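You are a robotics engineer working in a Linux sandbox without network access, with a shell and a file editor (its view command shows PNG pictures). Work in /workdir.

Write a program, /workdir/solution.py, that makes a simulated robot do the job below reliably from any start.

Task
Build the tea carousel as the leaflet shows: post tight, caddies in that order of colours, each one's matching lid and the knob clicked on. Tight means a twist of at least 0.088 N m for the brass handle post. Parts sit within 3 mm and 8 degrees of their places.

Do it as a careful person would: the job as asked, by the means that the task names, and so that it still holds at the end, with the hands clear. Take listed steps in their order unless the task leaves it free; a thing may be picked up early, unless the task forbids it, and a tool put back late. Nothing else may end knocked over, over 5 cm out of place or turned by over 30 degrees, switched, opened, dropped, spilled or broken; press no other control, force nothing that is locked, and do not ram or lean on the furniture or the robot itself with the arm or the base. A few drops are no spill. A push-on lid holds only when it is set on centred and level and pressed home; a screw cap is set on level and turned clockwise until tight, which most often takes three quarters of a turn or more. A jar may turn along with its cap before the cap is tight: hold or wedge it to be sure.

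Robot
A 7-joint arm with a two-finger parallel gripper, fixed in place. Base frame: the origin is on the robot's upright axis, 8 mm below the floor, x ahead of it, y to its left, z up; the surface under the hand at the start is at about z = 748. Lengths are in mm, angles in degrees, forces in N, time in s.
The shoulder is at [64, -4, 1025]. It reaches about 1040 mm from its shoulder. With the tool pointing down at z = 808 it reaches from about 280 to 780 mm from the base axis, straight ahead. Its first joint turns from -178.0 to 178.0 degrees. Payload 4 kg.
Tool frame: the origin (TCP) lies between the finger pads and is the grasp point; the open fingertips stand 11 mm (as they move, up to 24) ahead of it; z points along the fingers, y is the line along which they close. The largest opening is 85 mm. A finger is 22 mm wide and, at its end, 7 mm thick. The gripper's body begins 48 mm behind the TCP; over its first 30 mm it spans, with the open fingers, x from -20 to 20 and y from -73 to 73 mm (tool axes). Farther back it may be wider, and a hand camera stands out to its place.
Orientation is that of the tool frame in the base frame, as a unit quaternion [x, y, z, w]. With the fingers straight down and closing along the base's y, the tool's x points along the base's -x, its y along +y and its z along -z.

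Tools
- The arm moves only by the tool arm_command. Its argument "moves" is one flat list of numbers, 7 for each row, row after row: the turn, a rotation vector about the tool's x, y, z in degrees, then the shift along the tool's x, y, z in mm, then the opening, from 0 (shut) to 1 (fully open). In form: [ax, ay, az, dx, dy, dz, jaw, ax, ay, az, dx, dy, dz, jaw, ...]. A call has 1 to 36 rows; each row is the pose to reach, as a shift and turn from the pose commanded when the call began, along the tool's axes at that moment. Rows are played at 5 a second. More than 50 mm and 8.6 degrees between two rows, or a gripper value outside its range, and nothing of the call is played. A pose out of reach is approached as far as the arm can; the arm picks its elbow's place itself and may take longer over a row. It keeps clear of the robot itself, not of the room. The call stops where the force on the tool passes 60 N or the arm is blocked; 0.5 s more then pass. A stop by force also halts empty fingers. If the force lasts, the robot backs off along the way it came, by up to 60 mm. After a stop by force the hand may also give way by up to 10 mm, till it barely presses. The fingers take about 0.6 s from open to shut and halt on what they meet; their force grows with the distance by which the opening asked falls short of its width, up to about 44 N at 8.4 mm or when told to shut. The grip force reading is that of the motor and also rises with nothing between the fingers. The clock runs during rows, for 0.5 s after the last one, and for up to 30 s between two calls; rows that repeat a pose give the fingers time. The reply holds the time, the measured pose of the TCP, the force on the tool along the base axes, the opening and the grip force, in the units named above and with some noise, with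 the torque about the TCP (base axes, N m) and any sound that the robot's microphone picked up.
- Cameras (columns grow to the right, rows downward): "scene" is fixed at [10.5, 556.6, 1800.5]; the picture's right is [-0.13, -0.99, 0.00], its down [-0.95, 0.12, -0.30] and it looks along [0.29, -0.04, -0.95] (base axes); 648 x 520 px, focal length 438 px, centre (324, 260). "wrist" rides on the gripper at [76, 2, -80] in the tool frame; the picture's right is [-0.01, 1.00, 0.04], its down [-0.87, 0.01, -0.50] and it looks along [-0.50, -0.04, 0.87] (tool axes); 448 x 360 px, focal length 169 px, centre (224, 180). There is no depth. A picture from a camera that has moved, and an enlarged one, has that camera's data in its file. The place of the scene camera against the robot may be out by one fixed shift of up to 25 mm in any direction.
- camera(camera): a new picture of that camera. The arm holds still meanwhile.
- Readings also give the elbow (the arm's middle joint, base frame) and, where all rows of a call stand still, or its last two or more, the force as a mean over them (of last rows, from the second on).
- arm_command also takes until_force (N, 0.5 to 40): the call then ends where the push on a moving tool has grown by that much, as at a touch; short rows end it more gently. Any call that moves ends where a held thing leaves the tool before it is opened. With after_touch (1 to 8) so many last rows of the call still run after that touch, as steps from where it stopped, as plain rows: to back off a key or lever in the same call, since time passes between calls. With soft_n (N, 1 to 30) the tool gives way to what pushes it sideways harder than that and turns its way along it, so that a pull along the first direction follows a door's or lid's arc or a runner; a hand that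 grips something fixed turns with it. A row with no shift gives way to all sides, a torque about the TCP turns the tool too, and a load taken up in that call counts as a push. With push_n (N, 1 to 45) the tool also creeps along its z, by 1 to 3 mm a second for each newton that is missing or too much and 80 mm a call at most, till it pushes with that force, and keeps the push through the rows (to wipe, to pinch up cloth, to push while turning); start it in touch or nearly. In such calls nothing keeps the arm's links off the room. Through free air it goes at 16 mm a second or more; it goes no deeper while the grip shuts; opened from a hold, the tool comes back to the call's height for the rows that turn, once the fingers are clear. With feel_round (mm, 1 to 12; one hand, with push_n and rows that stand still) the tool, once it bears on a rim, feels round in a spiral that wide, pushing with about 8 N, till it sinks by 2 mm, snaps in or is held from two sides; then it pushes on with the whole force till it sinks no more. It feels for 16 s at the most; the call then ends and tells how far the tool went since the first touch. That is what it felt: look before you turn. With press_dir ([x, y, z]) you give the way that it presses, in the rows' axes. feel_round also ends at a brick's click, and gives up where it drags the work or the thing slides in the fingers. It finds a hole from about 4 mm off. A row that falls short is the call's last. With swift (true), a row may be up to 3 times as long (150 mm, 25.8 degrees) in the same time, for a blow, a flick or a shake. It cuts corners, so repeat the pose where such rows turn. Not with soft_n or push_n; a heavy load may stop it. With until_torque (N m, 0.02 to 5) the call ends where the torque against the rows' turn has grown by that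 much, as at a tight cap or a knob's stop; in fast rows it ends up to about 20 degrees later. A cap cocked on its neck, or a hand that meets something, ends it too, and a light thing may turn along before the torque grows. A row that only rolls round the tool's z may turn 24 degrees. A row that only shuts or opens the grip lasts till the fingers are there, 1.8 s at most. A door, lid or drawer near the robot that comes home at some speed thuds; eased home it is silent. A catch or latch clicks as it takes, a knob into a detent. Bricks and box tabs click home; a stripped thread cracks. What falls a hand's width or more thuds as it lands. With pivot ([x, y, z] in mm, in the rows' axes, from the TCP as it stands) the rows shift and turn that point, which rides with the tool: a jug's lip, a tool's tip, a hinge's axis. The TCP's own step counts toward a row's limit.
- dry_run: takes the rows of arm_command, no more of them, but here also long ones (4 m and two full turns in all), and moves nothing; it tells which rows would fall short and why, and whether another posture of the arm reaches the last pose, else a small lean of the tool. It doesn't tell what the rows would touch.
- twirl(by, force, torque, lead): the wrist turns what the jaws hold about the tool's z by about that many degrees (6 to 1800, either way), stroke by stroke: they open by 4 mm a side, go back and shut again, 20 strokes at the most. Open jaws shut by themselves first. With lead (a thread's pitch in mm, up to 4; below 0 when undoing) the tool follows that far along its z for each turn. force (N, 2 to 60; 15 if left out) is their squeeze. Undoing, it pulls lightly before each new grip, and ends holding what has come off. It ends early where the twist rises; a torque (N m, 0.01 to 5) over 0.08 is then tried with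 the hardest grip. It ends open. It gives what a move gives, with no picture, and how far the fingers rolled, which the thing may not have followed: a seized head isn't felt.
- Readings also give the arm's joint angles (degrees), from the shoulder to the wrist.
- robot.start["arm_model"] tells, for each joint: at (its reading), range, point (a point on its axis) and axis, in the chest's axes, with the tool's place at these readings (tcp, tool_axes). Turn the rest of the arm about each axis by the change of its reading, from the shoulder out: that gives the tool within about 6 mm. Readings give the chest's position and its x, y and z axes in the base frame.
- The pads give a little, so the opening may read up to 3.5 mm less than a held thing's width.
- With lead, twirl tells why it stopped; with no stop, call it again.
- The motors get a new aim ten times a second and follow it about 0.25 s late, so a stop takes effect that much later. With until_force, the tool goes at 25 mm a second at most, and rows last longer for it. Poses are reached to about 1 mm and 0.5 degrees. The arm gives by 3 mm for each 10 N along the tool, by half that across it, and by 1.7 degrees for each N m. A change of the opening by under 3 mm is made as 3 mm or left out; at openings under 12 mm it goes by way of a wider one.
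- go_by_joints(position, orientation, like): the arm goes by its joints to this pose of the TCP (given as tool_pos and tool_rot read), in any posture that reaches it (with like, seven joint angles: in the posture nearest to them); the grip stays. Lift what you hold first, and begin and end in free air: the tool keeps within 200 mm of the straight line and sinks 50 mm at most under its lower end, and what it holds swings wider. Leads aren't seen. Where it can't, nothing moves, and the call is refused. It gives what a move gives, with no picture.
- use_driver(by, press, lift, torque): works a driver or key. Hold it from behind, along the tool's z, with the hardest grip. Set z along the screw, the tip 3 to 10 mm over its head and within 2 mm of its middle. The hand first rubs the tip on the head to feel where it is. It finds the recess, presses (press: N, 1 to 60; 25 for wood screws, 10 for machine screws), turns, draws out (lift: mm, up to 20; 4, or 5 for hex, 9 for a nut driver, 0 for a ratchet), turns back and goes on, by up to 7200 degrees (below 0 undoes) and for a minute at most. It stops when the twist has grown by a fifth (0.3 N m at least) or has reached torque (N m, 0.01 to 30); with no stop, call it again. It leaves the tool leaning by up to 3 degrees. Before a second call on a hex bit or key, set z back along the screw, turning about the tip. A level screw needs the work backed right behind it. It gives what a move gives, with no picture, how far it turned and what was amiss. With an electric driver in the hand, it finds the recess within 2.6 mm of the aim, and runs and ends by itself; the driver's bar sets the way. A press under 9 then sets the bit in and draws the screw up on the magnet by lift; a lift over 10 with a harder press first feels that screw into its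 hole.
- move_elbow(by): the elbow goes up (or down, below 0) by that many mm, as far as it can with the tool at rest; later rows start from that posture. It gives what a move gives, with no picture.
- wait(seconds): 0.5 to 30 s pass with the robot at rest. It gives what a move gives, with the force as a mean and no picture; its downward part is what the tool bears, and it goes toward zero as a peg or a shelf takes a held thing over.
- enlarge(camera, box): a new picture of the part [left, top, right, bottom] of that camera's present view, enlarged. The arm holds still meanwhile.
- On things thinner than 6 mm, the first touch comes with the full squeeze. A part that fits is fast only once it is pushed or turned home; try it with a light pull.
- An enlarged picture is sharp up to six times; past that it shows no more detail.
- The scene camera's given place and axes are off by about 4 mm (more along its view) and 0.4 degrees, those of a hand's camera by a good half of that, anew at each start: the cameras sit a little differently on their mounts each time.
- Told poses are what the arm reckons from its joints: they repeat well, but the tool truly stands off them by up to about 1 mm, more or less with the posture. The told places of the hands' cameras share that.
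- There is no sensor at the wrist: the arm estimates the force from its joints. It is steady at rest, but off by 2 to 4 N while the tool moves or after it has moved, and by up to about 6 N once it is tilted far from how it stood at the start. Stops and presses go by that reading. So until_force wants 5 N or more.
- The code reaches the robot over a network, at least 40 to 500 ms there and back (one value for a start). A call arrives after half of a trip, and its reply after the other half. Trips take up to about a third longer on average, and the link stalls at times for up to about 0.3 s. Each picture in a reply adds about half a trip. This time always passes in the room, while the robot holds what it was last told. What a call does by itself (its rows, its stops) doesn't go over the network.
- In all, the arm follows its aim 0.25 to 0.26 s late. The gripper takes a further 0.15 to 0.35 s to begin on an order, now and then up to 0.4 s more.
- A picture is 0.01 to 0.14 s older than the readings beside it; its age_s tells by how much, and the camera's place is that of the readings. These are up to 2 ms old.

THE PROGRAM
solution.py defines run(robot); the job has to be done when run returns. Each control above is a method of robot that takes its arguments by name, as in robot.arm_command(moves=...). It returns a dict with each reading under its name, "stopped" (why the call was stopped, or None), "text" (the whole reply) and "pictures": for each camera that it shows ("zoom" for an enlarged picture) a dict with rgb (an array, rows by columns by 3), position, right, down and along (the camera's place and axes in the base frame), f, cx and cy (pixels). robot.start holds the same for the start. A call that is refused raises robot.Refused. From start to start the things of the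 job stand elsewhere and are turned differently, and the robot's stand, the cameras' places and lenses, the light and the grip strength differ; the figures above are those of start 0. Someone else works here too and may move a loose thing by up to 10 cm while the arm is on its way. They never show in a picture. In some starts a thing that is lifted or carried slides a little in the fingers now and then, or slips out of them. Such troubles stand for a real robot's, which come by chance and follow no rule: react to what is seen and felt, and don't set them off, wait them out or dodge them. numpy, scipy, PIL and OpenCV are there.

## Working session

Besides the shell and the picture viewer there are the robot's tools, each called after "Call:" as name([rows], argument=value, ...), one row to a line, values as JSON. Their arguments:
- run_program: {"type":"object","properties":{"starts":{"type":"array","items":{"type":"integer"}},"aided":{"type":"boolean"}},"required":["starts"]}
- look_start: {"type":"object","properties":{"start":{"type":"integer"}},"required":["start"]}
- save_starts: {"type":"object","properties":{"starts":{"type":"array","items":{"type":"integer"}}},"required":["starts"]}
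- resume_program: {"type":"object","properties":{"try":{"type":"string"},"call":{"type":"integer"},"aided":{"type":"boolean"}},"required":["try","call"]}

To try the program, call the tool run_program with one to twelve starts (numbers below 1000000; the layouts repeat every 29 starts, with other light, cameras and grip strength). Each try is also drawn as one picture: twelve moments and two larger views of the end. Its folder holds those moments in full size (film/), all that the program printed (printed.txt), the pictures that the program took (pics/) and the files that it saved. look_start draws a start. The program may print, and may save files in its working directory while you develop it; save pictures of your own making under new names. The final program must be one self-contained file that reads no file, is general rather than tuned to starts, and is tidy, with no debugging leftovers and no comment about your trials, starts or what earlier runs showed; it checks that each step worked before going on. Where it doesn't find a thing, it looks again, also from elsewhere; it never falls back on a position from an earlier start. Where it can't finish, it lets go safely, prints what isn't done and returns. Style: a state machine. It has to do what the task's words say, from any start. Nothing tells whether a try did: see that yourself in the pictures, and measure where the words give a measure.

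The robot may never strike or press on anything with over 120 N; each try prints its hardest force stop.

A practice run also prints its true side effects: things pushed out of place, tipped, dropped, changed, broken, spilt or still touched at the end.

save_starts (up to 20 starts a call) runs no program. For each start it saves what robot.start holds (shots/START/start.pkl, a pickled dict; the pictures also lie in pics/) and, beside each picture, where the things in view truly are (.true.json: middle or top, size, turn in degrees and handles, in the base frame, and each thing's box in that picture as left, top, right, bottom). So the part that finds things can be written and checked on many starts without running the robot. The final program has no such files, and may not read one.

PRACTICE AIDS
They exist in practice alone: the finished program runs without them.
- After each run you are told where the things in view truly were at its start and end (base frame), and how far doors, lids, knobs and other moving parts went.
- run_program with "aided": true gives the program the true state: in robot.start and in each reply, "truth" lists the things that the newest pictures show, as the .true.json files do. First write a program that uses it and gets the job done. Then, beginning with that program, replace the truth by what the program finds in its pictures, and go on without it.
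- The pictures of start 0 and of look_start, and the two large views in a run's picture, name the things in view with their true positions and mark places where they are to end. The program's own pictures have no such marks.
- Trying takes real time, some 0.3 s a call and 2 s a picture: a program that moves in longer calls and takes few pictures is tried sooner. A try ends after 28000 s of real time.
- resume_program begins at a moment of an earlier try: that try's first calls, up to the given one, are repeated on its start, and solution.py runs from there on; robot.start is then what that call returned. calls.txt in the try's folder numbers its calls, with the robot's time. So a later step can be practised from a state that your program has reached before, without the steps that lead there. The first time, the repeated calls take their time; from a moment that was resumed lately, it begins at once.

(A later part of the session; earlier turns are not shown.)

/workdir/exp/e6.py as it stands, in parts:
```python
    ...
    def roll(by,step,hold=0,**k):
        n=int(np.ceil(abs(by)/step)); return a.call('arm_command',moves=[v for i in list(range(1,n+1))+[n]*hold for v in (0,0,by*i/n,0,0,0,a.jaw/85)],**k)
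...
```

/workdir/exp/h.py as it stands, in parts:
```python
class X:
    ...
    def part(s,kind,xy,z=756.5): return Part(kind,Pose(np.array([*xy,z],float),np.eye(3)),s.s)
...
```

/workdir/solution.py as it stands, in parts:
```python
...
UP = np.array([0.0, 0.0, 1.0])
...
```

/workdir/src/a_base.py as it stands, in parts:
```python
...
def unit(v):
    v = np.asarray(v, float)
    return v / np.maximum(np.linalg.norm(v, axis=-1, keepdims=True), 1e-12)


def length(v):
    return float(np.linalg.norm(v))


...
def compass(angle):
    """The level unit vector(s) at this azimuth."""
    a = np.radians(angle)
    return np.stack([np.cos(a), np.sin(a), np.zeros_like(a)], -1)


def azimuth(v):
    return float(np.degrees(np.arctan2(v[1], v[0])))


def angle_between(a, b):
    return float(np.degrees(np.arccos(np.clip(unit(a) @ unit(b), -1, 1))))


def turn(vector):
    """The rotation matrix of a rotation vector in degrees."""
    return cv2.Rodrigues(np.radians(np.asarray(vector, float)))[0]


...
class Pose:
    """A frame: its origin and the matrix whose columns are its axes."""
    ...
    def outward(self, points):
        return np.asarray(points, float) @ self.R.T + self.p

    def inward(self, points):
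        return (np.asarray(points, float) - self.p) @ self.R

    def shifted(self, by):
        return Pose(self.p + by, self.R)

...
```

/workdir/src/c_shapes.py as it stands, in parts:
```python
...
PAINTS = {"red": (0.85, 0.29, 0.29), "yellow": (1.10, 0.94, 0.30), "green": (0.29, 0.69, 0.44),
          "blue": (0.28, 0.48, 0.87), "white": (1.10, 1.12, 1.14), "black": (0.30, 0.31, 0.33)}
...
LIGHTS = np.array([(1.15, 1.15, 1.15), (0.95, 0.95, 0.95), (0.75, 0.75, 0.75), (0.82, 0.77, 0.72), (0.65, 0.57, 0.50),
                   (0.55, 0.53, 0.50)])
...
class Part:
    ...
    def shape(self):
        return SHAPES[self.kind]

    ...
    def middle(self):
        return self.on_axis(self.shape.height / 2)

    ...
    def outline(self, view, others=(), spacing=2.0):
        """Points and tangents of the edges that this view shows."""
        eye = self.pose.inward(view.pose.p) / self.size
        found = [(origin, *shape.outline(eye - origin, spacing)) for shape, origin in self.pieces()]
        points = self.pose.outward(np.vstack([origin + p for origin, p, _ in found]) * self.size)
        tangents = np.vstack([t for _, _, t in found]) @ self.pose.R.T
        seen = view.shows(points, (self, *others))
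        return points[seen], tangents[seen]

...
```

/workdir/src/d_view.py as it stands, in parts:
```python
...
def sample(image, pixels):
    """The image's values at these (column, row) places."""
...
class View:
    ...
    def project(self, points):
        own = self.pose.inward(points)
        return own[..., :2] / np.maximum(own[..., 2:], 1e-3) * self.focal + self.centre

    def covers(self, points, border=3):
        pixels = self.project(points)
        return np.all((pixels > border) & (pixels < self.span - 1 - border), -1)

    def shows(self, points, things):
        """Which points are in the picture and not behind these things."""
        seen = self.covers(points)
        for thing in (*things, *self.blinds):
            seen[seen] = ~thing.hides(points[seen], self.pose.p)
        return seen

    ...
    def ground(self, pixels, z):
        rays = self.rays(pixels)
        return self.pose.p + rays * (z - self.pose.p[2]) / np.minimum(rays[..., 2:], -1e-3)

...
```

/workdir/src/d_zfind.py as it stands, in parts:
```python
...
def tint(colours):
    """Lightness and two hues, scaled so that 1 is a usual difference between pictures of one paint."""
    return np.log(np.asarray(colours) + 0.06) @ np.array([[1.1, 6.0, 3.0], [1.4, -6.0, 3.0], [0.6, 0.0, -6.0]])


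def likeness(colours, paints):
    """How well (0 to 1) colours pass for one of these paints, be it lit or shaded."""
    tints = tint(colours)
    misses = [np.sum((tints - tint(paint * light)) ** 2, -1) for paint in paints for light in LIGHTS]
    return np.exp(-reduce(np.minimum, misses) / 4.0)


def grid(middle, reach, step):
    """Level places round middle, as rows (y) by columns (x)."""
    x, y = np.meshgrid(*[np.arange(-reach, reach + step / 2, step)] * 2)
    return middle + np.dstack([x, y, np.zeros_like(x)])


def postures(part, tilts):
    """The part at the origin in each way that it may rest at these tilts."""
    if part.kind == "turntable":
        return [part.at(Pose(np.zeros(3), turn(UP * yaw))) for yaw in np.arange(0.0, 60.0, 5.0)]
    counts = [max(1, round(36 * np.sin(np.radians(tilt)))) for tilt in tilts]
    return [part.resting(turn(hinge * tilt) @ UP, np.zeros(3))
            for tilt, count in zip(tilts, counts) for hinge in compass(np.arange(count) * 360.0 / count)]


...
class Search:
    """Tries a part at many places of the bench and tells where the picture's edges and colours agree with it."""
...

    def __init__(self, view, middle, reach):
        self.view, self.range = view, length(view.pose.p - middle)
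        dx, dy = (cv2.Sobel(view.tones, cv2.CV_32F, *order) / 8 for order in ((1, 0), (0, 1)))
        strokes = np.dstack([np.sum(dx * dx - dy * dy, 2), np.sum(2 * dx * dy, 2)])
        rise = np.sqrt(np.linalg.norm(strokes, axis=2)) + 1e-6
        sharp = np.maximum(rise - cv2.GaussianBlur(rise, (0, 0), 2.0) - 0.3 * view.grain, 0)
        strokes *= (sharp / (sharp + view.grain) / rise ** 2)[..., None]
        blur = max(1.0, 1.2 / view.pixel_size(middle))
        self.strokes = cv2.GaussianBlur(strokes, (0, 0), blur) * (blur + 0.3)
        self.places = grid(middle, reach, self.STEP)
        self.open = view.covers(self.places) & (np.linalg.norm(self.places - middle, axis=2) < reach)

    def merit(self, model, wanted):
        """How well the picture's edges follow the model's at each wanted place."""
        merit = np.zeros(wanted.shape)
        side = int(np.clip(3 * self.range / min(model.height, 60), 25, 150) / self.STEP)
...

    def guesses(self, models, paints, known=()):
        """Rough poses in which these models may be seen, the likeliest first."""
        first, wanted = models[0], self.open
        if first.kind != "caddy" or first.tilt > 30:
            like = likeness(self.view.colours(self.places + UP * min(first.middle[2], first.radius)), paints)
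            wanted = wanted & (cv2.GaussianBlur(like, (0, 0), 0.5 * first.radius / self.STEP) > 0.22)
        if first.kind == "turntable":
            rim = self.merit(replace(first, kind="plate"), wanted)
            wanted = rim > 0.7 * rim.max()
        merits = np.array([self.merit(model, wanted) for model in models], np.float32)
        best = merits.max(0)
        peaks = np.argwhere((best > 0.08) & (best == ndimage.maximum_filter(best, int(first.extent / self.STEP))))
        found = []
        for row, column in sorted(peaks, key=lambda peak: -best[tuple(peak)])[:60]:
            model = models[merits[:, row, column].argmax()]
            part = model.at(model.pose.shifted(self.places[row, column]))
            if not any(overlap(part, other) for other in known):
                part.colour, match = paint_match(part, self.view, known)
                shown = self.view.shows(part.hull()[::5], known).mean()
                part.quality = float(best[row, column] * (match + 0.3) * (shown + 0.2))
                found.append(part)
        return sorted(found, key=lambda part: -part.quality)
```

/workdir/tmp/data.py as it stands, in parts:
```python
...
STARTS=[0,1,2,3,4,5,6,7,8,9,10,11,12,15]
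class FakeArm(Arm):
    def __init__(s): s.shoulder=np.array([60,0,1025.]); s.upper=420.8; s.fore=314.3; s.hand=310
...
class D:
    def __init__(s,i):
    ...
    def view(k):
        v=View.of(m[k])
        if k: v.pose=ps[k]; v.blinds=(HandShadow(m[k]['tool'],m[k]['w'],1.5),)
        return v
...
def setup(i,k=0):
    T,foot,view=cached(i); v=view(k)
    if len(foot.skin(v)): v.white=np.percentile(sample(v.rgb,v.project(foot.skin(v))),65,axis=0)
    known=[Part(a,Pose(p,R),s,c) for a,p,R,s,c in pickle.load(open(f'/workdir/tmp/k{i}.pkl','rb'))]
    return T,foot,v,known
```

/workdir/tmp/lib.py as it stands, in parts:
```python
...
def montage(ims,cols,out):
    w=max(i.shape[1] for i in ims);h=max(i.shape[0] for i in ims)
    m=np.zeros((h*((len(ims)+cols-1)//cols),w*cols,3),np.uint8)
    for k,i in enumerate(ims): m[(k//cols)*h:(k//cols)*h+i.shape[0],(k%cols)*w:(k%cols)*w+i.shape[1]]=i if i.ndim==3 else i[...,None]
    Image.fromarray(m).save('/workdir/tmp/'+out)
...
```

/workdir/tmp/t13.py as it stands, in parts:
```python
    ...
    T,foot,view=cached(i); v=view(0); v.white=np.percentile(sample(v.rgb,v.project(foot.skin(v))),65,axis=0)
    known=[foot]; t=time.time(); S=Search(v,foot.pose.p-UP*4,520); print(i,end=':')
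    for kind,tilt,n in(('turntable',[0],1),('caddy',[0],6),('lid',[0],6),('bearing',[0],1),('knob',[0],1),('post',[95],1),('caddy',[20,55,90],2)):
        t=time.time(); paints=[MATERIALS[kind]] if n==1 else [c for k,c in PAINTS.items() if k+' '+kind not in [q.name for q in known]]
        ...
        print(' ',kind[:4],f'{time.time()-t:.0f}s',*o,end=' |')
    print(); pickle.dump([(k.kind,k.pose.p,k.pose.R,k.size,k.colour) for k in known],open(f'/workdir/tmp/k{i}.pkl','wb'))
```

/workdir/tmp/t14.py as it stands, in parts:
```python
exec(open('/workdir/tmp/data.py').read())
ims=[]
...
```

View /workdir/tmp/a.png

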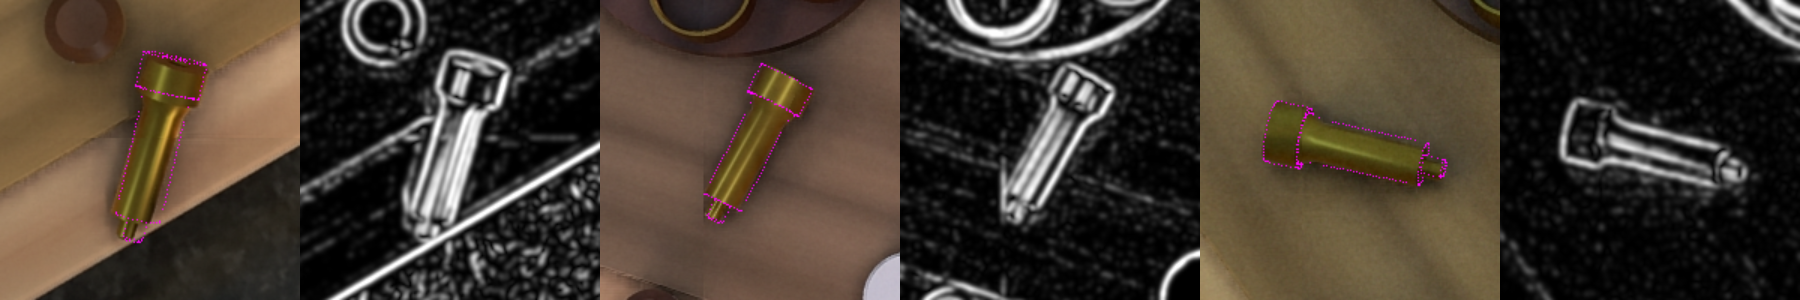

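```bash
cd /workdir && python3 - <<'E'
s=open('src/c_shapes.py').read()
s=s.replace('''        seen = view.shows(points, (self, *others))
        return points[seen], tangents[seen]''','''        seen = np.abs(np.sum(unit(points - view.pose.p) * tangents, 1)) < 0.97
        seen[seen] = view.shows(points[seen], (self, *others))
        return points[seen], tangents[seen]''')
open('src/c_shapes.py','w').write(s)
s=open('src/d_zfind.py').read()
s=s.replace('''def postures(''','''def silhouettes(view, things, places):
    """Which places of a grid lie within the outlines of these things, as the view shows them."""
    mask = np.zeros(places.shape[:2], np.uint8)
    corner, step = places[0, 0], places[0, 1, 0] - places[0, 0, 0]
    for thing in things:
        cells = (view.ground(view.project(thing.hull()), corner[2]) - corner)[:, :2] / step
        if np.abs(cells).max() < 5000:
            cv2.fillConvexPoly(mask, cv2.convexHull(np.round(cells).astype(np.int32)), 1)
    return mask > 0


def postures(''')
s=s.replace("counts = [max(1, round(36 * np.sin(np.radians(tilt)))) for tilt in tilts]","counts = [max(1, round((60 if part.kind == \"post\" else 30) * np.sin(np.radians(tilt)))) for tilt in tilts]")
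a=s.index('    def guesses'); b=s.index('        best = merits.max(0)')
s=s[:a]+'''    def coloured(self, model, like):
        """For each place, the share of the model's footprint that has the wanted colour."""
        half = int(model.extent / self.STEP) + 1
        footprint = np.zeros((2 * half + 1, 2 * half + 1), np.float32)
        cv2.fillConvexPoly(footprint, cv2.convexHull((0.85 * model.hull()[:, :2] / self.STEP + half + 0.5).astype(np.int32)), 1)
        return cv2.filter2D(like, -1, footprint / footprint.sum())

    def guesses(self, models, paints, known=()):
        """Rough poses in which these models (one part at one tilt) may be seen."""
        first = models[0]
        tops = self.places + UP * 1.5 * first.middle[2]
        wanted = self.open & ~silhouettes(self.view, known, tops)
        if first.kind == "caddy" and first.tilt < 30:
            shares = [np.full(wanted.shape, 0.6)] * len(models)
        else:
            like = likeness(self.view.colours(tops), paints) * wanted
            shares = [self.coloured(model, like) for model in models]
        wanted &= cv2.blur(self.busy, (int(2.4 * first.extent / self.STEP),) * 2) > 0.07
        if first.kind == "turntable":
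            rim = self.merit(replace(first, kind="plate"), wanted & (shares[0] > 0.3))
            wanted = rim > 0.7 * rim.max()
        merits = np.array([self.merit(model, wanted & (share > 0.22)) * np.minimum(share + 0.4, 1.0)
                           for model, share in zip(models, shares)], np.float32)
'''+s[b:]
s=s.replace('''    def __init__(self, view, middle, reach):''','''    def __init__(self, view, middle, reach, screens=()):''')
s=s.replace('''< reach)

''','''< reach)
        self.open &= ~silhouettes(view, screens, self.places + UP * 15)
        self.busy = np.linalg.norm(sample(self.strokes, view.project(self.places + UP * 20)), axis=2)

''')
open('src/d_zfind.py','w').write(s)
E
cat > src/f_leaflet.py <<'E'

# ---------------------------------------------------------------- the leaflet and other things on the bench

@dataclass
class Leaflet:
    """The sheet on its stand. Its frame: x along the lower edge to the reader's right, y up the sheet."""
    pose: Pose
    width: float
    name = "leaflet"

    @property
    def height(self):
        return 0.72 * self.width

    def hull(self):
        return self.pose.outward([(x, y, 0) for x in (0, self.width) for y in (0, self.height)])

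    def distance(self, points):
        own = self.pose.inward(points)
        outside = np.maximum([0, -20, -150] - own, own - [self.width, self.height, 0])
        return np.linalg.norm(np.maximum(outside, 0), axis=-1) + np.minimum(outside.max(-1), 0)

    @classmethod
    def find(cls, view, middle, bearing):
        """Looks beyond middle, a place on the bench top, for the sheet's lower edge, and then for its slope."""
        def is_paper(points):
            colours = view.colours(points)
            return (colours.min(-1) > 0.6) & (colours.min(-1) > 0.82 * colours.max(-1))

        places = grid(middle, 560, 1.5)
        paper = cv2.morphologyEx(np.uint8(is_paper(places) & view.covers(places)), cv2.MORPH_CLOSE, np.ones((5, 5)))
        rims = [c[:, 0] for c in cv2.findContours(paper, cv2.RETR_EXTERNAL, cv2.CHAIN_APPROX_NONE)[0]
                if cv2.contourArea(c) > 12000]
        if not rims:
            return None
        rim = places[tuple(np.vstack(rims).T[::-1])]
        rim = rim[view.covers(rim, 12)] - middle
        lines = []
        for away in compass(bearing + np.arange(-75, 75, 0.5)):
            facing = rim[~is_paper(middle + rim - 5 * away) & (np.linalg.norm(rim, axis=1) < 400)]
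            votes = np.convolve(np.histogram(facing @ away, np.arange(70, 380))[0], np.ones(3), "same")
            lines.append((votes.max(), 70.5 + votes.argmax(), away))
        votes, offset, away = max(lines, key=lambda line: line[0])
        right = np.cross(away, UP)
        along = np.arange(-500.0, 500.0)
        strip = middle + away * (offset + 4) + along[:, None] * right
        runs, _ = ndimage.label(ndimage.binary_closing(ndimage.binary_opening(is_paper(strip), np.ones(9)), np.ones(70)))
        if votes < 80 or not runs.any():
            return None
        start, end = along[runs == np.bincount(runs)[1:].argmax() + 1][[0, -1]]

        def sloped(angle):
            rising = turn(right * angle) @ away
            axes = np.column_stack([right, rising, np.cross(right, rising)])
            return cls(Pose(middle + away * offset + right * start, axes), end - start)

        def side_contrast(sheet):
            sides = [(4, 1), (-4, -1), (sheet.width - 4, 1), (sheet.width + 4, -1)]
            return sum(sign * is_paper(sheet.pose.outward([(x, y, 0) for y in range(10, 220, 3)])).sum()
                       for x, sign in sides)

        slopes = np.arange(40.0, 90.0)
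        contrast = ndimage.gaussian_filter1d([float(side_contrast(sloped(angle))) for angle in slopes], 2.0)
        return sloped(slopes[contrast.argmax()])

E
cat > tmp/t15.py <<'E'
exec(open('/workdir/tmp/data.py').read())
ims=[]
for i in STARTS:
    T,foot,v,known=setup(i); b=azimuth(foot.pose.p-[60,0,0])
    L=Leaflet.find(v,foot.pose.p-UP*9,b)
    if L is None: print(i,None); continue
    print(i,'w',L.width,'slope',round(90-angle_between(L.pose.R[:,1],UP)),'foot in sheet',L.pose.inward(foot.pose.p).round(),round(foot.size,2))
    x,y=np.meshgrid(np.arange(-20,430,1.25),np.arange(310,-15,-1.25)); ims.append(sample(v.rgb,v.project(L.pose.outward(np.dstack([x,y,0*x])))).astype('u1'))
montage(ims,5,'a.png')
E
time python3 tmp/t15.py
```

```text
0 w 423.0 slope 60 foot in sheet [294. -54. 112.] 0.94
1 w 424.0 slope 60 foot in sheet [ 122. -105.  201.] 1.06
2 w 423.0 slope 59 foot in sheet [238. -78. 147.] 0.94
3 w 422.0 slope 61 foot in sheet [181. -90. 181.] 0.96
4 w 423.0 slope 60 foot in sheet [128. -62. 126.] 1.03
5 w 420.0 slope 60 foot in sheet [225. -57. 118.] 0.93
6 w 423.0 slope 60 foot in sheet [ 262. -105.  201.] 0.94
7 w 425.0 slope 59 foot in sheet [243. -95. 175.] 0.99
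8 w 424.0 slope 60 foot in sheet [333. -91. 176.] 1.01
9 w 422.0 slope 59 foot in sheet [ 185. -129.  231.] 0.95
10 w 422.0 slope 59 foot in sheet [ 159. -109.  199.] 0.94
11 w 423.0 slope 59 foot in sheet [ 238. -106.  194.] 0.95
12 w 422.0 slope 59 foot in sheet [ 154. -117.  212.] 1.03
15 w 424.0 slope 60 foot in sheet [142. -74. 146.] 1.08
real	0m5.646s
user	0m5.182s
sys	0m0.749s
```

View /workdir/tmp/a.png

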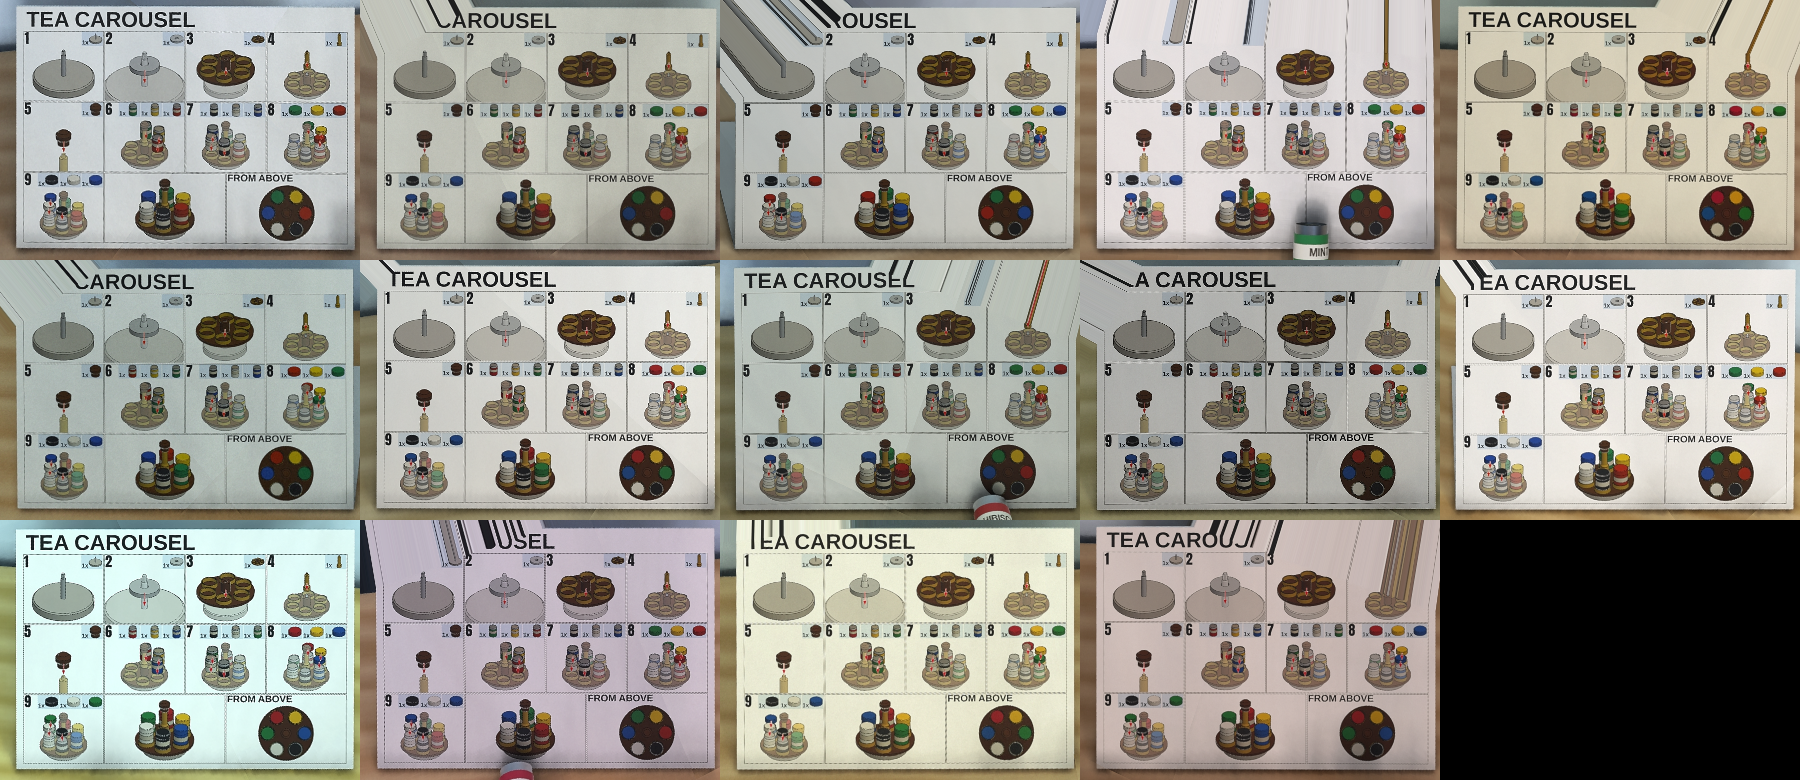

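```bash
cd /workdir && cat >> src/f_leaflet.py <<'E'
    def read(self, view):
        """The six colours of the view from above, clockwise from the first one to be set; None where unclear."""
        x, y = np.meshgrid(np.arange(0.0, self.width), np.arange(0.0, self.height))
        points = self.pose.outward(np.dstack([x, y, np.zeros_like(x)]))
        colours, covered = view.colours(points), view.covers(points)
        if covered.sum() < 5000:
            return None
        colours /= np.percentile(colours[covered], 70, axis=0)
        inks = np.dstack([cv2.blur(likeness(colours, [ink]) * covered, (9, 9)) for ink in INKS.values()])
        offsets = np.round(DOT_CIRCLE * compass(120.0 - 60.0 * np.arange(6))[:, :2]).astype(int)
        dots = np.array([np.roll(inks[..., :6], -offset, (1, 0)) for offset in offsets])
        merit = dots.max(0).sum(2) + dots.max(3).sum(0) + 3 * inks[..., 6]
        row, column = np.unravel_index(merit.argmax(), merit.shape)
        matches = dots[:, row, column]
        places, paints = linear_sum_assignment(-matches)
        self.dbg=(row,column,matches[places,paints].round(2),inks[row,column,6].round(2),{list(INKS)[k]:colours[row+o[1],column+o[0]] for k,o in zip([*paints,6],[*offsets,(0,9)])})
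        if np.sort(matches[places, paints])[1] < 0.3:
            return None
        return [list(INKS)[paint] for paint in paints]


DOT_CIRCLE = 23.5
INKS = {**{k:np.array(v)*.85 for k,v in PAINTS.items()}, "brown": (0.3, 0.2, 0.15)}


class Clutter:
    """Whatever else stands out from the wood in a view: taken as blocks, the larger the taller."""
    name = "clutter"
    STEP = 2.0

    def __init__(self, view, middle, explained):
        places = grid(middle, 620, self.STEP)
        self.corner = places[0, 0]
        hue, saturation, value = cv2.split(cv2.cvtColor(np.float32(view.colours(places)), cv2.COLOR_RGB2HSV))
        pale, dyed = (saturation < 0.14) & (value > 0.5), (saturation > 0.35) & (hue > 90) & (hue < 330) & (value > 0.2)
        known = ndimage.binary_dilation(silhouettes(view, explained, places), iterations=3)
        mask = ndimage.binary_opening((pale | dyed) & view.covers(places) & ~known, np.ones((2, 2)))
        blobs, _ = ndimage.label(ndimage.binary_fill_holes(ndimage.binary_closing(mask, iterations=2)))
        areas = np.bincount(blobs.ravel()) * self.STEP ** 2
        areas[0] = 0
        self.layers = [(ndimage.distance_transform_edt(areas[blobs] < least).astype(np.float32) * self.STEP, top)
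                       for least, top in ((150, 25.0), (3000, 55.0)) if areas.max() >= least]

    def distance(self, points):
        own = points - self.corner
        gaps = [np.hypot(sample(plan, own[..., :2] / self.STEP), np.maximum(own[..., 2] - top, 0))
                for plan, top in self.layers]
        return reduce(np.minimum, gaps, np.full(own.shape[:-1], 500.0))

E
cat > tmp/t15.py <<'E'
exec(open('/workdir/tmp/data.py').read())
ims=[];C={}
for i in STARTS:
    T,foot,v,known=setup(i); b=azimuth(foot.pose.p-[60,0,0])
    L=Leaflet.find(v,foot.pose.p-UP*9,b); print(i,L.read(v),L.dbg[:4])
    for k,c in L.dbg[4].items(): C.setdefault(k,[]).append(c)
    cl=Clutter(v,foot.pose.p-UP*9,known+[L]); P=grid(foot.pose.p-UP*9,560,3.2); im=sample(v.rgb,v.project(P)).astype('u1')*v.covers(P)[...,None].astype('u1')
    im[cl.distance(P)<1]=(255,0,255); im[cl.distance(P+UP*40)<1]=(255,0,0); ims.append(im[::-1])
print({k:(np.median(c,0).round(2).tolist()) for k,c in C.items()})
montage(ims,5,'a.png')
E
time python3 tmp/t15.py | sed 's/np.[a-z0-9]*//g; s/array//g'
```

```text
0 ['green', 'yellow', 'red', 'black', 'white', 'blue'] ((43), (340), ([0.98, 0.57, 0.73, 0.96, 0.99, 0.95]), (0.92))
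1 ['green', 'yellow', 'red', 'black', 'white', 'blue'] ((43), (339), ([0.94, 0.99, 0.96, 0.97, 0.99, 0.94]), (0.93))
2 ['green', 'yellow', 'blue', 'black', 'white', 'red'] ((48), (336), ([0.88, 0.3 , 0.83, 0.96, 0.97, 0.57]), (0.96))
3 ['green', 'yellow', 'red', 'black', 'white', 'blue'] ((43), (339), ([0.96, 0.37, 0.9 , 0.96, 0.99, 0.97]), (0.94))
4 ['red', 'yellow', 'green', 'black', 'white', 'blue'] ((40), (340), ([0.27, 0.37, 0.54, 0.93, 0.96, 0.56]), (0.88))
5 None ((174), (99), ([0.37, 0.  , 0.  , 0.98, 0.  , 0.  ]), (0.9))
6 ['red', 'yellow', 'green', 'black', 'white', 'blue'] ((43), (338), ([0.88, 0.86, 0.96, 0.98, 0.99, 0.94]), (0.97))
7 ['green', 'yellow', 'red', 'black', 'white', 'blue'] ((45), (341), ([0.98, 0.72, 0.96, 0.98, 0.96, 0.96]), (0.94))
8 ['red', 'yellow', 'green', 'black', 'white', 'blue'] ((45), (338), ([0.94, 0.91, 0.96, 0.97, 0.99, 0.97]), (0.96))
9 ['green', 'yellow', 'red', 'black', 'white', 'blue'] ((41), (339), ([0.95, 0.34, 0.6 , 0.95, 0.98, 0.92]), (0.96))
10 ['red', 'yellow', 'blue', 'black', 'white', 'green'] ((42), (338), ([0.82, 0.69, 0.87, 0.94, 0.99, 0.91]), (0.95))
11 ['green', 'yellow', 'red', 'black', 'white', 'blue'] ((45), (338), ([0.97, 0.97, 0.97, 0.97, 0.99, 0.99]), (0.91))
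12 ['red', 'yellow', 'green', 'black', 'white', 'blue'] ((46), (338), ([0.85, 0.86, 0.91, 0.98, 0.98, 0.97]), (0.94))
15 ['red', 'yellow', 'blue', 'black', 'white', 'green'] ((43), (341), ([0.86, 0.7 , 0.94, 0.95, 0.97, 0.92]), (0.92))
{'green': [0.17000000178813934, 0.4099999964237213, 0.23000000417232513], 'yellow': [0.7799999713897705, 0.6200000047683716, 0.14000000059604645], 'red': [0.5799999833106995, 0.1599999964237213, 0.1599999964237213], 'black': [0.15000000596046448, 0.15000000596046448, 0.15000000596046448], 'white': [0.7599999904632568, 0.75, 0.699999988079071], 'blue': [0.1599999964237213, 0.2800000011920929, 0.5199999809265137], 'brown': [0.25999999046325684, 0.18000000715255737, 0.15000000596046448]}
real	0m9.882s
user	0m9.355s
sys	0m0.961s
```

View /workdir/tmp/a.png

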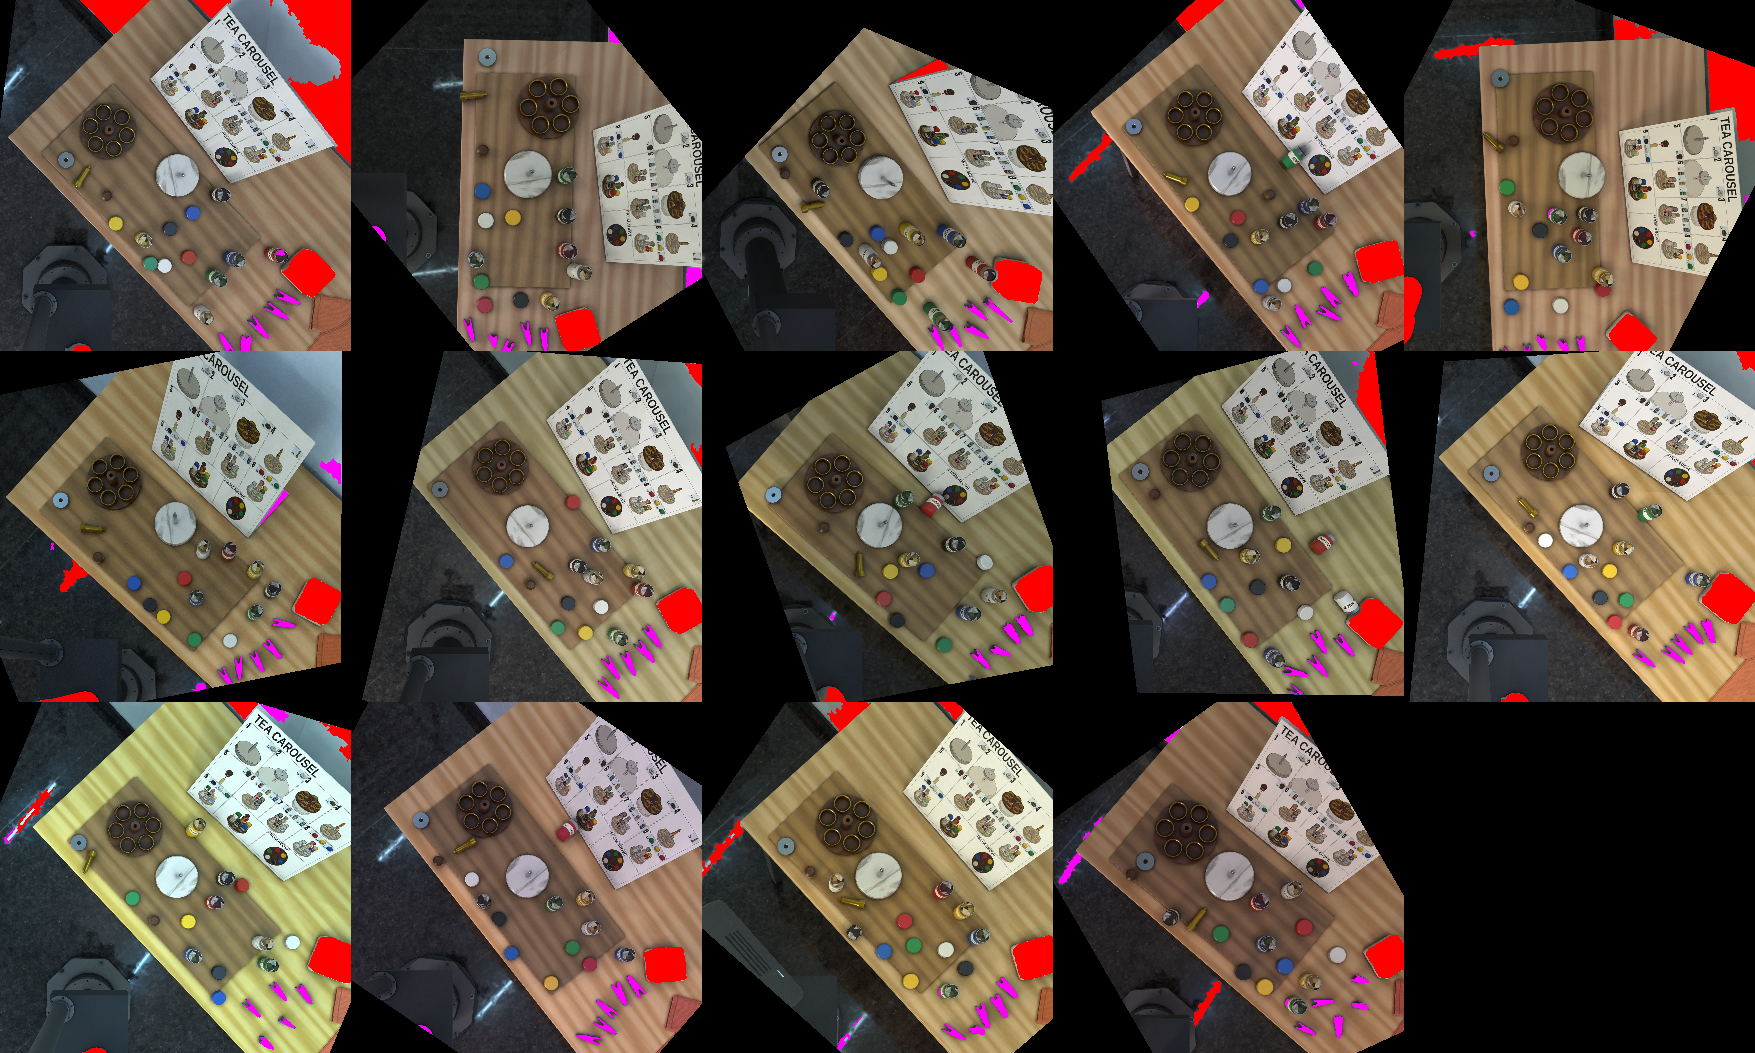

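```bash
cd /workdir && python3 - <<'E'
s=open('src/d_zfind.py').read()
a=s.index('    tints = tint(colours)'); b=s.index('def grid')
s=s[:a]+'''    tints, miss = tint(colours), np.inf
    for paint, light in product(paints, LIGHTS):
        model = tint(paint * light)
        richer = unit(model * [0, 1, 1]) * (length(model[1:]) > 3)
        miss = np.minimum(miss, np.sum((tints - model) ** 2, -1) - 0.85 * np.maximum((tints - model) @ richer, 0) ** 2)
    return np.exp(-miss / 4.0)


'''+s[b:]
open('src/d_zfind.py','w').write(s)
s=open('src/f_leaflet.py').read()
a=s.index('DOT_CIRCLE = 23.5'); b=s.index('class Clutter')
s=s[:a]+s[b:]
s=s.replace('''@dataclass
class Leaflet''','''INKS = {"red": (0.64, 0.18, 0.18), "yellow": (0.85, 0.68, 0.17), "green": (0.20, 0.46, 0.27),
        "blue": (0.18, 0.31, 0.58), "white": (0.86, 0.85, 0.81), "black": (0.17, 0.17, 0.18),
        "wood": (0.29, 0.19, 0.15)}
DOT_CIRCLE = 23.5


@dataclass
class Leaflet''')
s=s.replace('''        inks = np.dstack([cv2.blur(likeness(colours, [ink]) * covered, (9, 9)) for ink in INKS.values()])
''','''        inks = np.dstack([likeness(colours, [ink]) * covered for ink in INKS.values()]) ** 0.5
        inks = cv2.blur(inks * (inks == inks.max(2, keepdims=True)), (9, 9))
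''')
open('src/f_leaflet.py','w').write(s)
s=open('tmp/t13.py').read()
s=s.replace("S=Search(v,foot.pose.p-UP*4,520)","L=Leaflet.find(v,foot.pose.p-UP*9,azimuth(foot.pose.p-[60,0,0])); S=Search(v,foot.pose.p-UP*4,520,[replace(L,pose=L.pose.shifted(L.pose.R[:,1]*50))]); print(''.join(c[-1] for c in L.read(v)),L.dbg[2].min(),end=' ')")
s=s.replace("('caddy',[20,55,90],2)","('caddy',[20],1.5),('caddy',[90],1.5),('caddy',[55],1.5)").replace("[:n+1]","[:int(n+1)]").replace("print();","print(flush=True);")
open('tmp/t13.py','w').write(s)
E
tmp/par tmp/t13.py
```

```text
nwdkee 0.81 0:  turn 1s 87 |  cadd 2s 71 67 65 60 59 !44 !41@red_lid |  lid 2s 87 83 76 71 71 64 !50 |  bear 1s 101 !22 |  knob 1s 65 !25@red_caddy |  post 2s 27/39/t91 !9/21/t92 |  cadd 11s !57/52/t20@red_caddy !30/17/t24 |  cadd 0s |  cadd 0s |
nwdkee 0.93 1:  turn 1s 105 |  cadd 3s 82 71 67 63 !61 57 54 |  lid 2s 97 84 82 81 76 47 !33@bearing |  bear 1s 91 !31 |  knob 1s 65 !23 |  post 2s 21/37/t88 |
nweked 0.88 2:  turn 1s 93 |  cadd 2s 101 96 95 82 77 72 !41 |  lid 2s 111 107 105 102 88 79 !33@bearing |  bear 1s 84 !25 |  knob 1s 81 !23 |  post 2s 33/43/t93 !7/12/t99 |
nwdkee 0.94 3:  turn 1s 108 |  cadd 3s 98 90 87 83 70 !51@blue_lid !48 |  lid 2s 111 104 103 102 93 89 !40 |  bear 1s 110 !35 |  knob 1s 75 !22 |  post 2s 31/38/t94 !9/8/t99 |  cadd 13s !41/16/t14 !41/22/t30 |  cadd 1s 19/26/t72 |
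dwnkee 0.58 4:  turn 1s 87 |  cadd 2s 84 83 81 68 64 !56@green_lid !55 |  lid 2s 96 95 92 85 82 !54 !32 |  bear 1s 102 !27 |  knob 1s 61 !23 |  post 2s 27/37/t103 |  cadd 11s 57/60/t19 !33/17/t19 |
dwnkee 0.37 5:  turn 1s 89 |  cadd 2s 75 66 55 53 50 !49@green_lid !40 |  lid 2s 91 89 76 74 71 61 !53@green_caddy |  bear 1s 88 !25@green_caddy |  knob 1s 55 !17 |  post 2s 26/30/t96 |  cadd 11s 52/63/t17 !35/21/t25 |
dwnkee 0.98 6:  turn 1s 101 |  cadd 2s 87 82 81 64 64 !61@blue_lid !52 |  lid 2s 101 92 89 89 85 80 !57 |  bear 1s 106 !29 |  knob 1s 73 !21 |  post 2s 26/47/t100 !6/18/t92 |  cadd 13s 70/50/t17 !41/14/t26 |
nwdkee 0.97 7:  turn 2s 109 |  cadd 3s 107 90 82 74 64 !48@red_lid !41 |  lid 2s 101 95 93 79 76 66 !52@red_caddy |  bear 1s 80 !22 |  knob 1s 71 !22 |  post 2s 43/39/t95 |  cadd 11s !46/22/t28 !41/18/t29 |  cadd 1s 65/59/t89 |
dwnkee 0.96 8:  turn 1s 109 |  cadd 2s 94 74 73 61 !54 !45 !45@blue_lid |  lid 2s 92 81 81 76 72 65 !38 |  bear 1s 99 !29 |  knob 1s 68 !22 |  post 1s 30/45/t95 |  cadd 11s !43/22/t34 !38/23/t24 |  cadd 26s 67/61/t89 48/58/t89 |
nwdkee 0.78 9:  turn 1s 100 |  cadd 2s 88 84 75 69 50 !47@white_lid 47 |  lid 2s 107 105 100 96 86 81 !39 |  bear 1s 100 !30 |  knob 1s 81 !21 |  post 2s 36/46/t94 !11/32/t95 |
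dweken 0.97 10:  turn 1s 81 |  cadd 2s 79 73 62 !61@green_lid 54 51 49 |  lid 1s 105 99 85 84 80 68 !36 |  bear 1s 95 !23 |  knob 1s 65 !20 |  post 2s 30/51/t98 !10/20/t96 |
nwdkee 0.96 11:  turn 1s 95 |  cadd 2s 90 78 63 61 !60@blue_lid !50 !48@green_lid |  lid 2s 96 90 86 84 63 !58 48 |  bear 1s 93 !27 |  knob 1s 65 !24 |  post 1s 19/38/t95 |  cadd 13s 47/59/t11 !40/25/t21 |  cadd 1s 61/60/t89 |
dwnkee 0.95 12:  turn 1s 95 |  cadd 2s 88 80 79 79 !50@blue_lid 49 !42 |  lid 2s 101 94 93 87 86 85 !56@green_caddy |  bear 1s 106 !23 |  knob 1s 64 !25 |  post 2s 45/47/t94 !11/16/t97 |  cadd 11s 53/60/t18 !38/22/t19 |
dweken 0.98 15:  turn 1s 89 |  cadd 2s 94 89 85 65 62 !56 !48 |  lid 2s 105 103 101 92 91 72 !64@green_caddy |  bear 1s 107 !26 |  knob 1s 67 !29 |  post 2s 34/42/t95 !13/40/t91 |  cadd 11s 68/59/t21 !38/19/t25 |
```

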